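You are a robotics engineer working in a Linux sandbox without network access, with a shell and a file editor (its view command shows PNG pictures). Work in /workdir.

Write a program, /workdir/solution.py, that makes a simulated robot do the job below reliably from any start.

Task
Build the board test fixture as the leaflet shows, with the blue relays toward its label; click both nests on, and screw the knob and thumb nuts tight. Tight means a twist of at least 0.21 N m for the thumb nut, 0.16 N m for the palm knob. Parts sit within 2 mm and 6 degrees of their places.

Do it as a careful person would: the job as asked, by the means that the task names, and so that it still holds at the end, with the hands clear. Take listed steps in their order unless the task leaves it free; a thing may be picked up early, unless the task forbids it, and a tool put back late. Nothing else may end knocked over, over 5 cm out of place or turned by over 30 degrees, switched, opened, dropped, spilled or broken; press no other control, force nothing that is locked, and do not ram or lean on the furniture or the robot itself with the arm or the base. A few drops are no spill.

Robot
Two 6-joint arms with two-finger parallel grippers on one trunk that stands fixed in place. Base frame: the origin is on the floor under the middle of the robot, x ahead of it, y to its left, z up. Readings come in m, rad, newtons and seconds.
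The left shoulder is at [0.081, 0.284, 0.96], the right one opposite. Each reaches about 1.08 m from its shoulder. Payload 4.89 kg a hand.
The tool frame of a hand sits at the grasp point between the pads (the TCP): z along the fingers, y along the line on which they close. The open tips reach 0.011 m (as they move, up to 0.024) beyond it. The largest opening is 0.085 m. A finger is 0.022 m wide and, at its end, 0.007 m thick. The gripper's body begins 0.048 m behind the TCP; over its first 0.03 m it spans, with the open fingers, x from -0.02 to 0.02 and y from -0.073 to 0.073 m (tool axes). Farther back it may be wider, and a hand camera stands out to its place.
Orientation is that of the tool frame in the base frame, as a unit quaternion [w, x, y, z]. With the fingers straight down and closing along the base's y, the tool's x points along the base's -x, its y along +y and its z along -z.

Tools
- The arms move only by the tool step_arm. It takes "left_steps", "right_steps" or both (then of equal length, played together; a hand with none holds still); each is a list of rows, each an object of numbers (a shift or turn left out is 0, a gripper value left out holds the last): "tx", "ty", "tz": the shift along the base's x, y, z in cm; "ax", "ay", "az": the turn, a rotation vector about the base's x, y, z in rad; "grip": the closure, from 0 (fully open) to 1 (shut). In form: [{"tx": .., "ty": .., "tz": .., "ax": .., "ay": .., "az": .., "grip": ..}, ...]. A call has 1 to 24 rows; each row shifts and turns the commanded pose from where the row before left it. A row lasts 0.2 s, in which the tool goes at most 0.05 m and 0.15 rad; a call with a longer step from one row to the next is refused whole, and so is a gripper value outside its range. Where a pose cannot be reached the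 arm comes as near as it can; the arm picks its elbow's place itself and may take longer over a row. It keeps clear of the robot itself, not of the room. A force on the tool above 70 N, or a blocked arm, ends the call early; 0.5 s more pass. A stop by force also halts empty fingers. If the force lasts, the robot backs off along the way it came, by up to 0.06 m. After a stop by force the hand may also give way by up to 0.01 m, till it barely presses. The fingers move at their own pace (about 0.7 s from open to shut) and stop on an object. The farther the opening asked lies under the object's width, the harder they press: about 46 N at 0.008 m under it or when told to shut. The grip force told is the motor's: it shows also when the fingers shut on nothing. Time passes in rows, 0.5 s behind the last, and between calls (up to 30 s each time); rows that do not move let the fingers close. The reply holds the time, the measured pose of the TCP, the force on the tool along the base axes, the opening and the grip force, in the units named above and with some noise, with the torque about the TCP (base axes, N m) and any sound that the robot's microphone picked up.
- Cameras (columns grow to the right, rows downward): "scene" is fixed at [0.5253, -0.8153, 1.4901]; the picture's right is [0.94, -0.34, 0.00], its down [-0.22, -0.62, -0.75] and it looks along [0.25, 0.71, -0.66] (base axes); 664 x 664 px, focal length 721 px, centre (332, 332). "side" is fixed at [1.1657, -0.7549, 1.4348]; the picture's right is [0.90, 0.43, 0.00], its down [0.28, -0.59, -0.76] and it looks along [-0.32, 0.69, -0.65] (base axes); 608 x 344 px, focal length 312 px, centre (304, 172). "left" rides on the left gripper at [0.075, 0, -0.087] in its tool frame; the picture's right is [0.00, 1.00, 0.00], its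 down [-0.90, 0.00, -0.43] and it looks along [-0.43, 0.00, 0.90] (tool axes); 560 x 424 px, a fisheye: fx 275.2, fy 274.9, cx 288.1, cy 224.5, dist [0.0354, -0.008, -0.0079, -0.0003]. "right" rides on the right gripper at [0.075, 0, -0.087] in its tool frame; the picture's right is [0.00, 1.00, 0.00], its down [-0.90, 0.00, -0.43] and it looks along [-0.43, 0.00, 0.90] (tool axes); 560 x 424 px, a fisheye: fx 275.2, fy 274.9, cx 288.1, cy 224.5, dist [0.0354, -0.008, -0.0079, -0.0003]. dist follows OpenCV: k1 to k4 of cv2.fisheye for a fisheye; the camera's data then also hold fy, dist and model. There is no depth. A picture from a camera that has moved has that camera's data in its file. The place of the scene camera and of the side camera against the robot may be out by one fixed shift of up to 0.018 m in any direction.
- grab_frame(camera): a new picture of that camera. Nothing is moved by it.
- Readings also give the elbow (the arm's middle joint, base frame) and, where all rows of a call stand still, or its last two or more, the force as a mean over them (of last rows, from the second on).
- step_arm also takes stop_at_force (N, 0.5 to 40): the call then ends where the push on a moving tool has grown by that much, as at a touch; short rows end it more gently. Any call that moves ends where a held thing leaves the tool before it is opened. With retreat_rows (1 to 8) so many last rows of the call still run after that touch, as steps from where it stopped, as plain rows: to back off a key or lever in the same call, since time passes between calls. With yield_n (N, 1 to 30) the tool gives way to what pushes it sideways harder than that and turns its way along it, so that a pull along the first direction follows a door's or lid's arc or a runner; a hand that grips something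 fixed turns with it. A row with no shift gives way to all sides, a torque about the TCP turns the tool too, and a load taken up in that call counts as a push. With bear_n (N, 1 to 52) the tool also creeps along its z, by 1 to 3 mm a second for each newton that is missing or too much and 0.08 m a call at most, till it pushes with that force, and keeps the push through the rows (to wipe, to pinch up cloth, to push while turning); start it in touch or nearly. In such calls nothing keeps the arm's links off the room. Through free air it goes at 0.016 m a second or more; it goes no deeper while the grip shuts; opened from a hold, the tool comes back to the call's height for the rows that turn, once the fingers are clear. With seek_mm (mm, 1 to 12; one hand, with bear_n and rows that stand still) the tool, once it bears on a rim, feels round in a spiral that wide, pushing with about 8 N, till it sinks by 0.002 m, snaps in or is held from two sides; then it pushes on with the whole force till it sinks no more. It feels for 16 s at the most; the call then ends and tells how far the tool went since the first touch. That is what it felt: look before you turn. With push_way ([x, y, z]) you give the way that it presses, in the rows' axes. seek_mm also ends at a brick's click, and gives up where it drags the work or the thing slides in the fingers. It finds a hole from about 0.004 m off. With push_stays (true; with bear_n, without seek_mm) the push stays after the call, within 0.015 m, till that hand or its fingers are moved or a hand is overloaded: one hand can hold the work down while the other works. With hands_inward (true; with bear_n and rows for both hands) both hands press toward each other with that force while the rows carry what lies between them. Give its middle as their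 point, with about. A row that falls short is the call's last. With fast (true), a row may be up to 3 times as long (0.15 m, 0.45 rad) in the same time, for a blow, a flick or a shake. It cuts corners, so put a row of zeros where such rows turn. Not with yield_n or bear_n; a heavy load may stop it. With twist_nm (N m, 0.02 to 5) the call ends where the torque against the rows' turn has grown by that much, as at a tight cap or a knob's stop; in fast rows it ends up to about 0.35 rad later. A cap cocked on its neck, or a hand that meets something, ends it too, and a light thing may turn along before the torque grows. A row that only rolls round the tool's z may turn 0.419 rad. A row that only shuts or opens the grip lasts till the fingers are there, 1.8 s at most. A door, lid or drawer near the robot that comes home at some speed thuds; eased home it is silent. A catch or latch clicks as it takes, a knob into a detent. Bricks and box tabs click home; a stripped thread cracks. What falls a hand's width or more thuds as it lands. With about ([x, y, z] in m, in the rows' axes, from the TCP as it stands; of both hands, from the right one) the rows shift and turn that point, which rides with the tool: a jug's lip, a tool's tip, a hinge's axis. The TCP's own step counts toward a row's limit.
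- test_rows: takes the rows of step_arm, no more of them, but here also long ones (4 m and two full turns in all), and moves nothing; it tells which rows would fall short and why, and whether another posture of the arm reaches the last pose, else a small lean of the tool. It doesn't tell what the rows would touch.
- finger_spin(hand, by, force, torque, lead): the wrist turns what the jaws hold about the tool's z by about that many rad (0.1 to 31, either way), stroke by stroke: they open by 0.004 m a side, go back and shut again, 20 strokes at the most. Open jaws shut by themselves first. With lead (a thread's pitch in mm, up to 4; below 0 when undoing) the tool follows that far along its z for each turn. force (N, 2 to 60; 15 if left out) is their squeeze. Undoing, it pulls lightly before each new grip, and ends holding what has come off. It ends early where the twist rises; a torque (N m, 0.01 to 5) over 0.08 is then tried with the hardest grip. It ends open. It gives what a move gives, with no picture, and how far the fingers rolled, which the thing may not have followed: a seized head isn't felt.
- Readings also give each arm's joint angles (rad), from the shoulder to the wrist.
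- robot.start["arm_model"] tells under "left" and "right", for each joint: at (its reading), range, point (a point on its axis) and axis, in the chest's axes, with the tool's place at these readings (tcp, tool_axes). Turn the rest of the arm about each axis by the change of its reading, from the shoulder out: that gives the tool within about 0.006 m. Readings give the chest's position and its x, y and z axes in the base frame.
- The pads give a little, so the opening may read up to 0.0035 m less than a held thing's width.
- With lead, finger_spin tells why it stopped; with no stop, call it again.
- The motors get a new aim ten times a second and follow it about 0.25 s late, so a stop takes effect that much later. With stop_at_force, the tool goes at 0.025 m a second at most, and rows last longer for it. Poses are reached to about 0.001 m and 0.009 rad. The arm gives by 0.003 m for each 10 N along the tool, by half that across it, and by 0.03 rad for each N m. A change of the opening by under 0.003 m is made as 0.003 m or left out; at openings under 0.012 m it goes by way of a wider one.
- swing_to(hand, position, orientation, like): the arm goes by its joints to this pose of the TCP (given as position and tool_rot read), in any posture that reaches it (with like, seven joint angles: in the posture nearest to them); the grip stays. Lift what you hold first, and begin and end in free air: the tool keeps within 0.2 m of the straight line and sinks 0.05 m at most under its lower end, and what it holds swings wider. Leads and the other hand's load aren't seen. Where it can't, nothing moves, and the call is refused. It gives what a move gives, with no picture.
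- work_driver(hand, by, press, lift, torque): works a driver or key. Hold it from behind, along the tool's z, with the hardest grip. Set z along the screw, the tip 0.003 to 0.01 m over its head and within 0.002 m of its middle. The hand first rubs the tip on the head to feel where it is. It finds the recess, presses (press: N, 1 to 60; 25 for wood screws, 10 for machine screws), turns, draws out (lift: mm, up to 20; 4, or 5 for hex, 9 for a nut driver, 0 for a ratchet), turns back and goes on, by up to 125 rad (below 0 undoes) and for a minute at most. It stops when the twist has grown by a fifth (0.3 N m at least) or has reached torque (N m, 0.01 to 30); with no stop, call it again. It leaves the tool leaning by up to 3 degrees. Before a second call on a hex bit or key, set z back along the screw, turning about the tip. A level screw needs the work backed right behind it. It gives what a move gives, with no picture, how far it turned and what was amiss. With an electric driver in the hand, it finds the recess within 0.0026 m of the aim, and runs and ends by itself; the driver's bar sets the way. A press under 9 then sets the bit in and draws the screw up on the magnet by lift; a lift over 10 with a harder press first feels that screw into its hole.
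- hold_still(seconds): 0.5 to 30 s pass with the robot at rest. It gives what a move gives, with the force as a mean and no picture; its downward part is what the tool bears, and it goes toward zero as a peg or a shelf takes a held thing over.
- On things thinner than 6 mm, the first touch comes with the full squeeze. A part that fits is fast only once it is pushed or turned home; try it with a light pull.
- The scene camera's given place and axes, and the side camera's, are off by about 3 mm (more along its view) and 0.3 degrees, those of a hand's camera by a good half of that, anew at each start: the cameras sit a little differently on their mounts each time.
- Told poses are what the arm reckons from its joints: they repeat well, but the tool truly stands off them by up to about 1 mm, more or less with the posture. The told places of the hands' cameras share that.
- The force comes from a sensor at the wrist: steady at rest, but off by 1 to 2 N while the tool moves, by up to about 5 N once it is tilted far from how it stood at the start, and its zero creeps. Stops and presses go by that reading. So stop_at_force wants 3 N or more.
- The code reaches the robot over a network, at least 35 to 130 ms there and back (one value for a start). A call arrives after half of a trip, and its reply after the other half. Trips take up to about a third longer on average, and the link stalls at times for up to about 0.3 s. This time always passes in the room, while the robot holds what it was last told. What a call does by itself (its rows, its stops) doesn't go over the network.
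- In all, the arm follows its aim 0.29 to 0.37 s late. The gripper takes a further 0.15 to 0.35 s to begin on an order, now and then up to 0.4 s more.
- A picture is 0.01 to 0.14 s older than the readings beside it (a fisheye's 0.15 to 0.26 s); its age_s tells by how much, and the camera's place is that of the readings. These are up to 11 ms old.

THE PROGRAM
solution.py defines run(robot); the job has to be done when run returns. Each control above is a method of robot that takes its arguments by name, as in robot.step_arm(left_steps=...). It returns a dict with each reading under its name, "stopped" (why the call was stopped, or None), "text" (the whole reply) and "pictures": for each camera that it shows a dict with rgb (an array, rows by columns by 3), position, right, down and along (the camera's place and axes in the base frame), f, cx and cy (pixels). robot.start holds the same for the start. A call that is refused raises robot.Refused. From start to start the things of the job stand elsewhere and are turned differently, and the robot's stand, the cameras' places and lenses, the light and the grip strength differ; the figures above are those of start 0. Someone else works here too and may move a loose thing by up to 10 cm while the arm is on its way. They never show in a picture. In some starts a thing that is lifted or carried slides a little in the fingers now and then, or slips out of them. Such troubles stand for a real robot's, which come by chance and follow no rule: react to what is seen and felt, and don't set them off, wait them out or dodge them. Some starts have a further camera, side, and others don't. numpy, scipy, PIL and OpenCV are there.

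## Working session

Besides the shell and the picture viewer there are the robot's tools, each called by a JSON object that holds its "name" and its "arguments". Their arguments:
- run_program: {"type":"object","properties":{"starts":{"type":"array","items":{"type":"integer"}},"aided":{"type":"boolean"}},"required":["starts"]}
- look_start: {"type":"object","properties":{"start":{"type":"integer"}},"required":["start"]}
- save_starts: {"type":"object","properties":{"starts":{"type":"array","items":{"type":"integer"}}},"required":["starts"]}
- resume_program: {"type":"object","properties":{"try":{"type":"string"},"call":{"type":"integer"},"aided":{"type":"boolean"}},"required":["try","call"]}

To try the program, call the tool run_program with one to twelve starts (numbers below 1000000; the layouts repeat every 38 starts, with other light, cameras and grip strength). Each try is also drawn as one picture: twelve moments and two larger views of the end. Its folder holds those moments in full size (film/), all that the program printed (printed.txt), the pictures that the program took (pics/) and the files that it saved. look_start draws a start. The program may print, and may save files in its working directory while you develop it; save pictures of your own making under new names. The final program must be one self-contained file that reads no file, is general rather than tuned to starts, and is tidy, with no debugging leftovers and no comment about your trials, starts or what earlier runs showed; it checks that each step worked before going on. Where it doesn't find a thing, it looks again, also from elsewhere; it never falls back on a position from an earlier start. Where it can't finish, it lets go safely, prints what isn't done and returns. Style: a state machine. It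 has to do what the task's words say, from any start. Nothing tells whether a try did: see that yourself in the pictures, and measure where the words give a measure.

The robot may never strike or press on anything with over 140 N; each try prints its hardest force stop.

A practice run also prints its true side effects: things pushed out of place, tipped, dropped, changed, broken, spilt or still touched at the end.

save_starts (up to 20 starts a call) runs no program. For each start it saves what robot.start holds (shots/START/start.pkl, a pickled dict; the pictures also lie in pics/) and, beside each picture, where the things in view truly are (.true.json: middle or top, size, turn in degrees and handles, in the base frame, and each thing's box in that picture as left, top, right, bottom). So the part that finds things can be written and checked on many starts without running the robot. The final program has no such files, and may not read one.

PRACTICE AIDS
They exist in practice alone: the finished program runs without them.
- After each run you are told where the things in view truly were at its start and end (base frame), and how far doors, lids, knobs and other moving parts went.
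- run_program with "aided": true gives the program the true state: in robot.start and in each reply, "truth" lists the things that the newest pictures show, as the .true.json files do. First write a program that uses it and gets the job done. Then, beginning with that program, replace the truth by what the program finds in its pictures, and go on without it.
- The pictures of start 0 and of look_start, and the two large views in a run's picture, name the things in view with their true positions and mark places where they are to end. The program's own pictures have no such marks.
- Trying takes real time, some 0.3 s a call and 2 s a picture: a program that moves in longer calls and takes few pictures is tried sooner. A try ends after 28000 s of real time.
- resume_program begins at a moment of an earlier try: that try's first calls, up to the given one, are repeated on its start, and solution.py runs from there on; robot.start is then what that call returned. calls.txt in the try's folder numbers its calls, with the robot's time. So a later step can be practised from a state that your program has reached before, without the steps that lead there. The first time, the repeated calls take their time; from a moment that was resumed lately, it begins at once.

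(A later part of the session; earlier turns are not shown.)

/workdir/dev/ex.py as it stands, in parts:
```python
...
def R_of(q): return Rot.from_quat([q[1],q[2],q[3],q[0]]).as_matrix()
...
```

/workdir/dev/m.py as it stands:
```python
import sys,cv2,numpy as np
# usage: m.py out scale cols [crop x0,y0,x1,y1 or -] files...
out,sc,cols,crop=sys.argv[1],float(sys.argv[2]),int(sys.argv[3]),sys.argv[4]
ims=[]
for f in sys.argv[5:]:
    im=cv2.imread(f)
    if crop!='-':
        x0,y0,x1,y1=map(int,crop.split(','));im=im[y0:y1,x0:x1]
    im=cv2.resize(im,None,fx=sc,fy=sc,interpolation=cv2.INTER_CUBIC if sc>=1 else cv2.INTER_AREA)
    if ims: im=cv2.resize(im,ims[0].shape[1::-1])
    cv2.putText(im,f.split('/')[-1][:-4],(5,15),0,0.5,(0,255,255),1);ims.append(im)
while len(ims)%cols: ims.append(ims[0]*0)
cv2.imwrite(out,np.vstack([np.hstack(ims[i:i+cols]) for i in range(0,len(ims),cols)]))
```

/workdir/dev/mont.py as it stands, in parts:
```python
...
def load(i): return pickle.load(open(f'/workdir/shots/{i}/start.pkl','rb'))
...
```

```bash
cd /workdir; cut -c1-150 runs/004_start11/printed.txt | head -32; python3 -c "
import pickle,cv2,numpy as np
P=pickle.load(open('runs/004_start11/pics.pkl','rb'))
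print([(i,p['tag']) for i,p in enumerate(P)])
ims=[]
for i,p in enumerate(P):
    if i in(0,3,6,9,12,2,5,8,11,14,20,22,29,31,32,34):
        im=cv2.resize(p['pic']['rgb'][115:265,218:358][::-1,::-1],None,fx=3,fy=3,interpolation=cv2.INTER_CUBIC).copy();cv2.putText(im,str(i),(5,20),0,.7,(255,255,0),2);ims.append(im)
cv2.imwrite('v/a.png',np.vstack([np.hstack(ims[k:k+4]) for k in range(0,16,4)])[...,::-1])
"
```

```text
{'name': 'spring sleeve', 'centre': [0.601, 0.277, 0.755], 'size': [0.02, 0.02, 0.03], 'yaw': 6.0, 'tilt': 0, 'foot_top_z': [0.74, 0.77]}
{'name': 'brass pillar', 'centre': [0.62, 0.313, 0.76], 'size': [0.014, 0.012, 0.04], 'yaw': -102.0, 'tilt': 0, 'foot_top_z': [0.74, 0.78]}
{'name': 'probe block', 'centre': [0.675, 0.352, 0.749], 'size': [0.02, 0.028, 0.018], 'yaw': 80.0, 'tilt': 0, 'foot_top_z': [0.74, 0.757]}
{'name': 'presser pin', 'centre': [0.823, 0.415, 0.756], 'size': [0.014, 0.014, 0.032], 'yaw': 157.0, 'tilt': 0, 'foot_top_z': [0.74, 0.772]}
go 7 50.1 stopped in row 8 (left hand): the arm was blocked; the commanded pose is now the measured one [-0.3 -1.5 17.4]
go 6 52.1 None [-2.5 -0.4  0.5]
{'name': 'board nest', 'centre': [0.928, 0.448, 0.745], 'size': [0.04, 0.054, 0.011], 'yaw': -111.0, 'tilt': 0, 'foot_top_z': [0.74, 0.751]}
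{'name': 'relay board', 'centre': [0.676, -0.044, 0.748], 'size': [0.076, 0.044, 0.017], 'yaw': 104.0, 'tilt': 0, 'foot_top_z': [0.74, 0.757]}
{'name': 'probe plate', 'centre': [0.909, -0.265, 0.764], 'size': [0.17, 0.058, 0.008], 'yaw': -82.0, 'tilt': 0, 'foot_top_z': [0.76, 0.768]}
{'name': 'press plate', 'centre': [0.82, -0.278, 0.769], 'size': [0.17, 0.04, 0.019], 'yaw': -82.0, 'tilt': 0, 'foot_top_z': [0.76, 0.779]}
{'name': 'thumb nut', 'centre': [0.637, -0.362, 0.747], 'size': [0.028, 0.028, 0.015], 'yaw': -70.0, 'tilt': 0, 'foot_top_z': [0.74, 0.755]}
{'name': 'knob', 'centre': [np.float64(0.7448007602864863), np.float64(-0.10780357267170221), np.float64(0.765)], 'foot_top_z': [0.74, 0.78]}
0 138.1 [0.6502, -0.4995, 0.8002] [0.001, -0.002, 1.0, -0.001] [0.0, 0.1, 0.7]
0 139.0 [0.6502, -0.4995, 0.8001] [0.001, -0.002, 1.0, -0.001] [-0.1, -0.2, 0.8]
0.03 139.9 [0.6502, -0.4995, 0.8002] [0.001, -0.002, 1.0, -0.001] [0.1, -0.1, 0.9]
0.03 140.9 [0.6502, -0.4995, 0.8001] [0.001, -0.002, 1.0, -0.001] [-0.3, 0.0, 1.0]
0.03 141.8 [0.6508, -0.4986, 0.8003] [0.001, -0.002, 1.0, -0.001] [-0.1, -0.3, 0.9]
0.1 142.8 [0.6514, -0.4981, 0.8001] [0.001, -0.002, 1.0, -0.001] [-0.3, 0.1, 0.9]
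0.1 143.7 [0.6528, -0.4967, 0.8002] [0.001, -0.002, 1.0, -0.001] [-0.5, -0.3, 0.1]
-0.03 144.7 [0.6528, -0.4968, 0.8002] [0.001, -0.002, 1.0, -0.001] [-0.3, -0.5, 0.3]
-0.03 145.6 [0.6519, -0.4976, 0.8004] [0.001, -0.002, 1.0, -0.001] [-0.1, -0.2, 0.1]
-0.1 146.6 [0.6511, -0.4984, 0.8002] [0.001, -0.002, 1.0, -0.001] [-0.3, -0.4, 0.2]
-0.1 147.5 [0.65, -0.4994, 0.8002] [0.001, -0.002, 1.0, -0.001] [0.0, 0.0, 0.8]
0 148.5 [0.65, -0.4995, 0.8003] [0.001, -0.002, 1.0, -0.001] [-0.3, 0.1, 1.0]
0.5 149.4 [0.6552, -0.4945, 0.8002] [0.001, -0.002, 1.0, -0.001] [-0.5, -0.8, 0.0]
0 150.3 [0.6552, -0.4947, 0.8004] [0.001, -0.002, 1.0, -0.001] [-0.5, -0.8, 0.4]
-0.5 151.3 [0.6504, -0.4992, 0.8003] [0.002, -0.002, 1.0, -0.001] [-0.3, -0.1, -0.1]
0 152.2 [0.6504, -0.4992, 0.8003] [0.001, -0.002, 1.0, -0.001] [-0.3, 0.1, 0.0]
0 153.2 156.3 stopped in row 12 (right hand): the force on the tool changed by as much as was asked; the commanded pose now lies on the row's line, as
0.25 158.8 160.6 stopped in row 6 (right hand): the force on the tool changed by as much as was asked; the commanded pose now lies on the row's line, 
0.5 163.3 164.9 stopped in row 5 (right hand): the force on the tool changed by as much as was asked; the commanded pose now lies on the row's line, a
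0.75 167.6 169.2 stopped in row 5 (right hand): the force on the tool changed by as much as was asked; the commanded pose now lies on the row's line, 
[(0, 'spring sleeve'), (1, 'spring sleeve'), (2, 'spring sleeve'), (3, 'brass pillar'), (4, 'brass pillar'), (5, 'brass pillar'), (6, 'probe block'), (7, 'probe block'), (8, 'probe block'), (9, 'presser pin'), (10, 'presser pin'), (11, 'presser pin'), (12, 'board nest'), (13, 'board nest'), (14, 'board nest'), (15, 'fixture base'), (16, 'fixture base'), (17, 'fixture base'), (18, 'fixture base'), (19, 'fixture base'), (20, 'relay board'), (21, 'relay board'), (22, 'relay board'), (23, 'probe plate'), (24, 'probe plate'), (25, 'probe plate'), (26, 'press plate'), (27, 'press plate'), (28, 'press plate'), (29, 'thumb nut'), (30, 'thumb nut'), (31, 'thumb nut'), (32, 'knob'), (33, 'knob'), (34, 'knob'), (35, 'grip'), (36, 'grip'), (37, 'grip'), (38, 'grip'), (39, 'grip'), (40, 'grip')]
```

View /workdir/v/a.png

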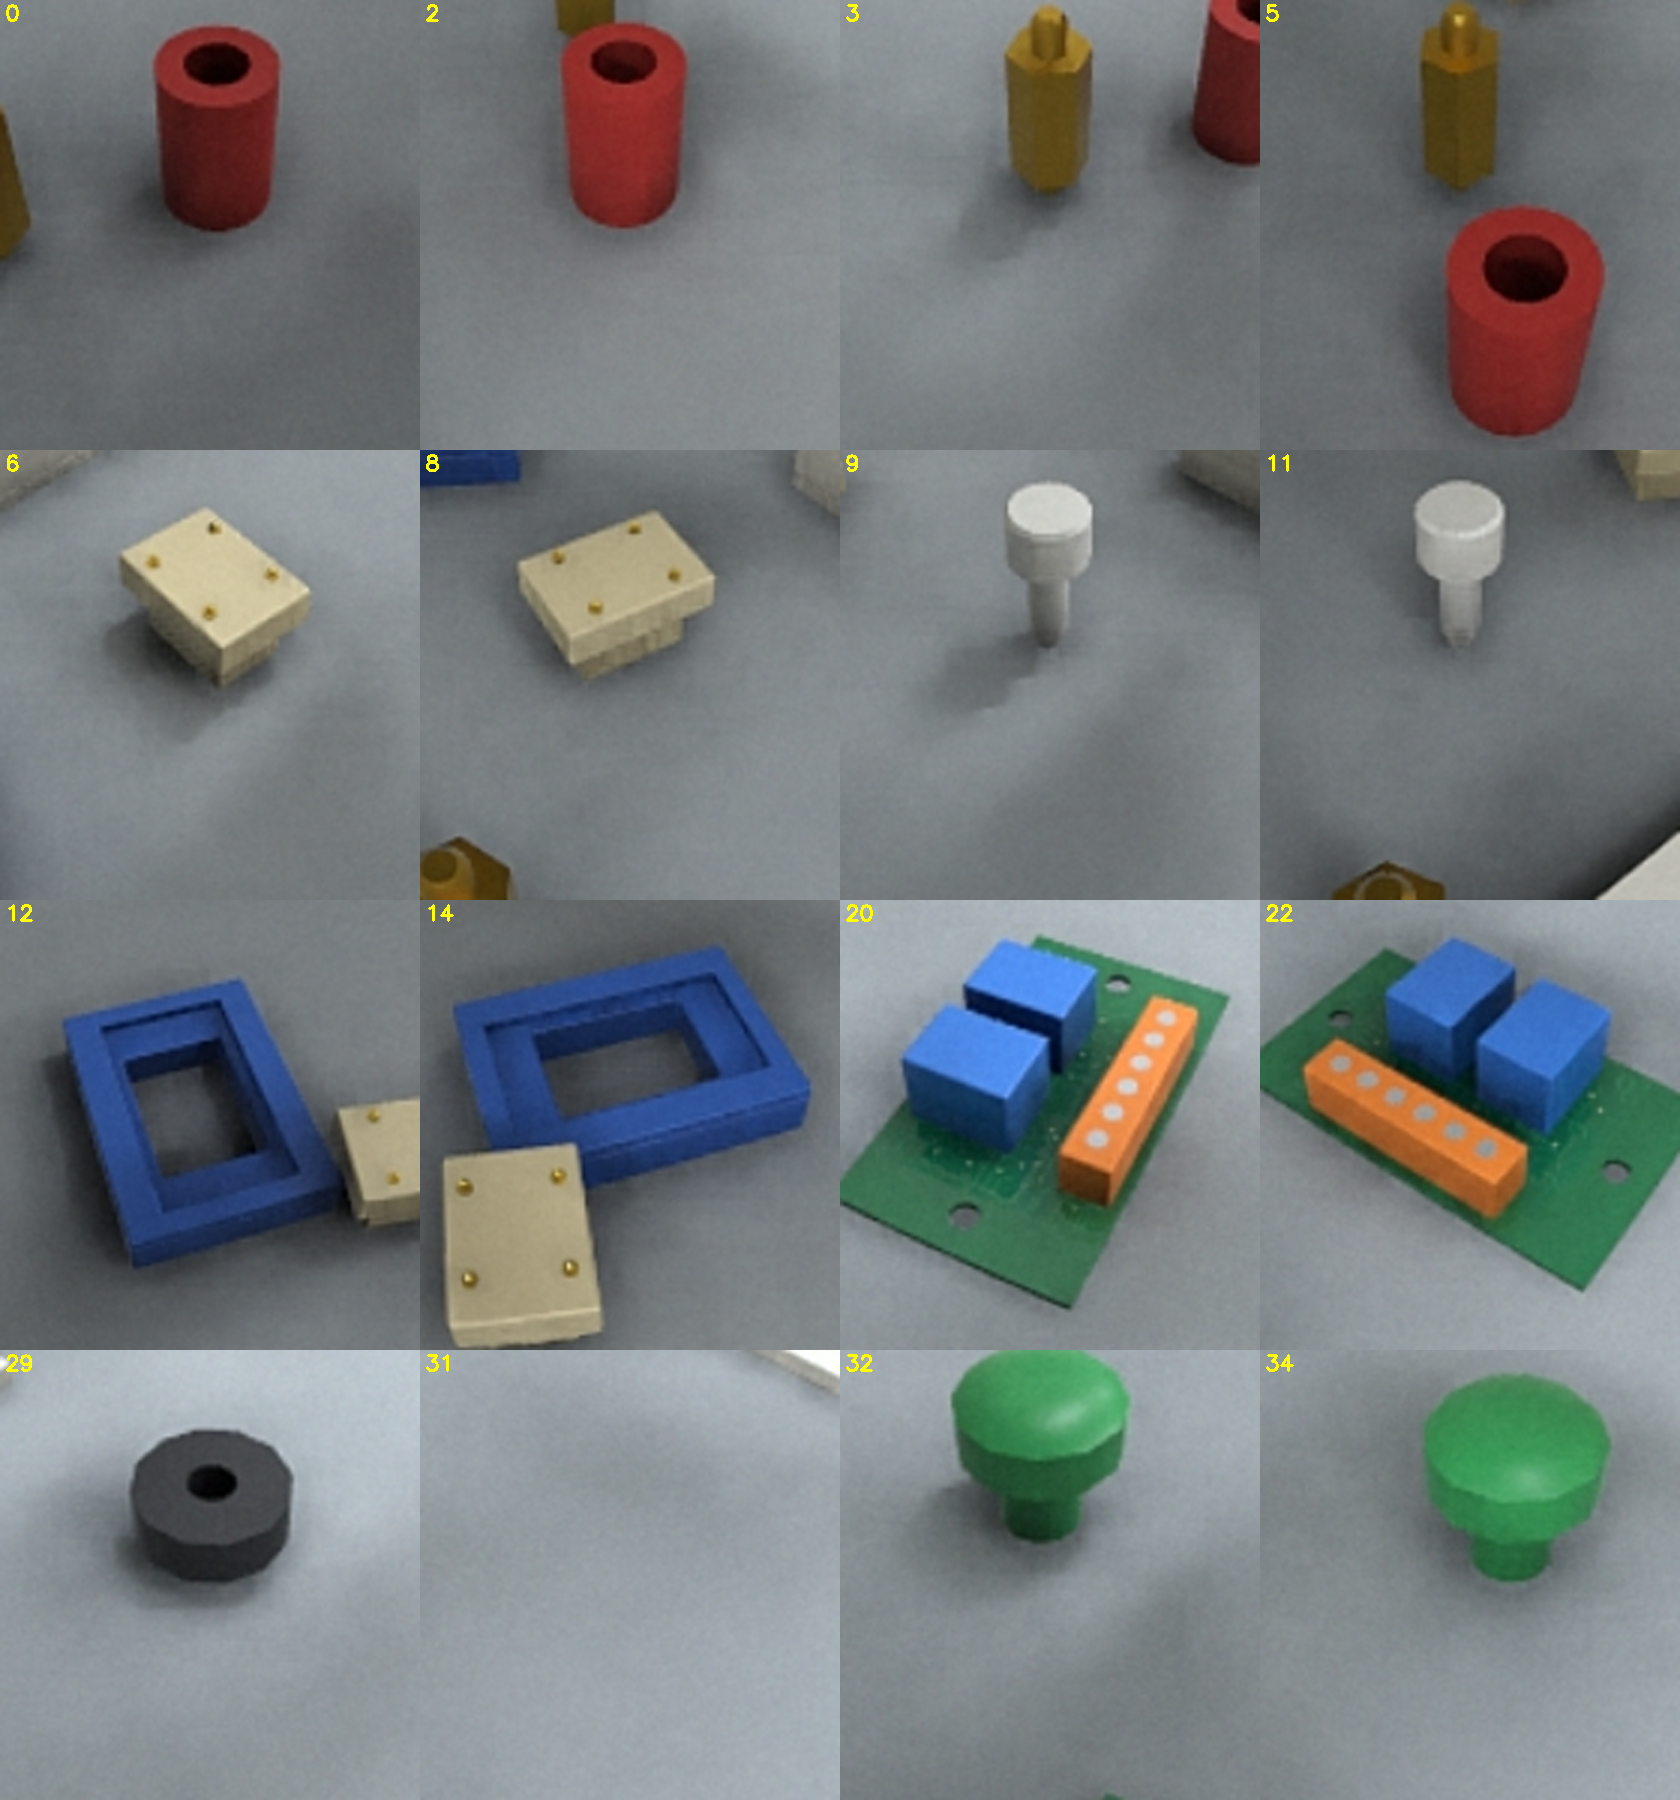

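```bash
cd /workdir; mkdir -p src
cat > src/a_geometry.py <<'E'
import itertools
from dataclasses import dataclass, field
from functools import lru_cache

import cv2
import numpy as np
from scipy.spatial.transform import Rotation

MM = 0.001
DEG = np.pi / 180
X, Y, Z = np.eye(3)
HANDS = ("left", "right")
BENCH = 0.74


# ---------------------------------------------------------------- poses

def unit(v):
    return v / np.maximum(np.linalg.norm(v, axis=-1, keepdims=True), 1e-12)


def frame(rot=np.eye(3), at=(0, 0, 0)):
    pose = np.eye(4)
    pose[:3, :3], pose[:3, 3] = rot, at
    return pose


def shift(by):
    return frame(at=by)


def turn(vector):
    return frame(cv2.Rodrigues(np.asarray(vector, float))[0])


def inverse(pose):
    return np.linalg.inv(pose)


def apply(pose, points):
    """Carries points by one pose or by a stack of poses."""
    moved = points @ np.swapaxes(pose[..., :3, :3], -1, -2)
    return moved + (pose[:3, 3] if pose.ndim == 2 else pose[..., None, :3, 3])


def nudged(pose, step):
    """Shifts a pose and turns it about its own origin, in the outer axes."""
    return frame(turn(step[3:6])[:3, :3] @ pose[:3, :3], pose[:3, 3] + step[:3])


def gap(a, b):
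    """The step that nudges pose a into pose b."""
    spin = Rotation.from_matrix(b[:3, :3] @ a[:3, :3].T).as_rotvec()
    return np.r_[b[:3, 3] - a[:3, 3], spin]


def aligned(pose, own_axis, direction):
    """Turns a pose the shortest way until one of its axes points along direction."""
    now = pose[:3, :3] @ own_axis
    about = np.cross(now, direction)
    angle = np.arctan2(np.linalg.norm(about), now @ direction)
    return nudged(pose, np.r_[0, 0, 0, unit(about) * angle])


def ramp(value, zero, one):
    return np.clip((value - zero) / (one - zero), 0, 1)


# ---------------------------------------------------------------- shapes

class Solid:
    """A convex body of one paint, given as a stack of rings of corners."""

    def __init__(self, rings, paint):
        self.rings, self.paint = np.asarray(rings, float) * MM, paint
        self.corners = self.rings.reshape(-1, 3)
        self.middle = (self.corners.min(0) + self.corners.max(0)) / 2
        self.radius = np.linalg.norm(self.corners - self.middle, axis=1).max()
        around = np.roll(self.rings, -1, 1) - self.rings
        self.sides = unit(np.cross(around[:-1], np.diff(self.rings, axis=0)))
        self.up = unit(np.cross(around[0, 0], around[0, 1]))
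        self.normals = np.vstack([self.sides.reshape(-1, 3), -self.up, self.up])
        self.levels = (self.corners @ self.normals.T).max(0)

    def edges(self):
        """Yields both ends of each edge and the normals of the faces that meet there."""
        count = self.rings.shape[1]
        faces = [[-self.up] * count, *self.sides, [self.up] * count]
        for k, ring in enumerate(self.rings):
            for i in range(count):
                yield ring[i], ring[(i + 1) % count], faces[k][i], faces[k + 1][i]
                if k:
                    yield self.rings[k - 1][i], ring[i], faces[k][i - 1], faces[k][i]

    def entry(self, origins, rays):
        """How far each ray goes until it enters; infinite where it misses."""
        slope = rays @ self.normals.T
        slope = np.where(np.abs(slope) < 1e-9, 1e-9, slope)
        run = (self.levels - origins @ self.normals.T) / slope
        enters = np.where(slope < 0, run, 0).max(-1)
        leaves = np.where(slope > 0, run, np.inf).min(-1)
        return np.where(enters < leaves, enters, np.inf)


def rectangle(length, width, z, at=(0, 0)):
    return [(at[0] + i * length / 2, at[1] + j * width / 2, z)
            for i, j in ((1, 1), (-1, 1), (-1, -1), (1, -1))]


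def circle(diameter, z, at=(0, 0), sides=20):
    return [(at[0] + diameter / 2 * np.cos(a), at[1] + diameter / 2 * np.sin(a), z)
            for a in np.arange(sides) * 2 * np.pi / sides]


def box(paint, length, width, low, high, at=(0, 0)):
    return Solid([rectangle(length, width, z, at) for z in (low, high)], paint)


def lathe(paint, profile, at=(0, 0), sides=20):
    """A turned body from pairs of height and diameter."""
    return Solid([circle(diameter, z, at, sides) for z, diameter in profile], paint)


class Shape:
    """Solids, plus flat outlines (holes, labels) that face the way they wind."""

    def __init__(self, solids, marks=()):
        self.solids = solids
        self.corners = np.vstack([solid.corners for solid in solids])
        self.middle = (self.corners.min(0) + self.corners.max(0)) / 2
        self.radius = np.linalg.norm(self.corners - self.middle, axis=1).max()
        edges = [(*edge, False) for solid in solids for edge in solid.edges()]
        for mark in marks:
            mark = np.asarray(mark) * MM
            facing = unit(np.cross(mark[1] - mark[0], mark[2] - mark[1]))
            edges += [(a, b, facing, facing, True) for a, b in zip(mark, np.roll(mark, -1, 0))]
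        samples = []
        for a, b, *rest in edges:
            count = int(np.linalg.norm(b - a) / (self.radius / 22.2 + 0.5 * MM)) + 1
            samples += [(a + (b - a) * (k + 0.5) / count, unit(b - a), *rest) for k in range(count)]
        self.points, self.along, self.face_a, self.face_b, self.marked = map(np.array, zip(*samples))
        self.sharp = (self.face_a * self.face_b).sum(1) < 0.6


def first_hits(bodies, eye, rays):
    """For each ray: distance, paint and index of the first (shape, pose) that it meets."""
    depth = np.full(len(rays), np.inf)
    paint = np.full(len(rays), "", "U8")
    owner = np.full(len(rays), -1)
    for index, (shape, pose) in enumerate(bodies):
        origin, local = apply(inverse(pose), eye), rays @ pose[:3, :3]

        def passing(ball):
            offset = ball.middle - origin
            slack = offset @ offset - ball.radius ** 2
            return np.flatnonzero(local @ offset > (np.sqrt(slack) if slack > 0 else -1))

        for solid in shape.solids if len(passing(shape)) else ():
            near = passing(solid)
            if len(near):
                run = solid.entry(origin, local[near])
                closer = run < depth[near]
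                near = near[closer]
                depth[near], paint[near], owner[near] = run[closer], solid.paint, index
    return depth, paint, owner
E
python3 -c "
import pickle,cv2,numpy as np,sys
sys.path.insert(0,'dev')
from ex import R_of
np.set_printoptions(precision=5,suppress=True)
P=pickle.load(open('runs/004_start11/pics.pkl','rb'))+pickle.load(open('runs/004_start11/pics.pkl','rb'))[:0]
for h in ('left','right'):
  L=[]
  for p in P:
    if p['hand']!=h: continue
    R=R_of(p['read'][h+'_tool_rot']);c=p['pic']
    L.append(np.c_[R.T@np.c_[c['right'],c['down'],c['along']],R.T@(c['position']-p['read'][h+'_position'])])
  print(np.mean(L,0),np.std(L,0).max())
a=cv2.resize(P[35]['pic']['rgb'][250:,20:300],None,fx=3,fy=3,interpolation=2);b=cv2.resize(P[38]['pic']['rgb'][220:394,148:428],None,fx=3,fy=3,interpolation=2)
c=cv2.resize(P[15]['pic']['rgb'][40:320,8:][::-1,::-1],(1680,852),interpolation=2)
cv2.imwrite('v/a.png',np.vstack([np.hstack([a,b]),c])[...,::-1])
"
```

```text
[[ 0.00027 -0.90282 -0.43003  0.07477]
 [ 1.00001  0.00003  0.00058  0.     ]
 [-0.00051 -0.43003  0.90283 -0.08737]] 0.0008166344844647511
[[ 0.00046 -0.90288 -0.42987  0.07469]
 [ 1.00001  0.00031  0.00037 -0.00031]
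 [-0.00023 -0.4299   0.9029  -0.08711]] 0.0009149677652737997
```

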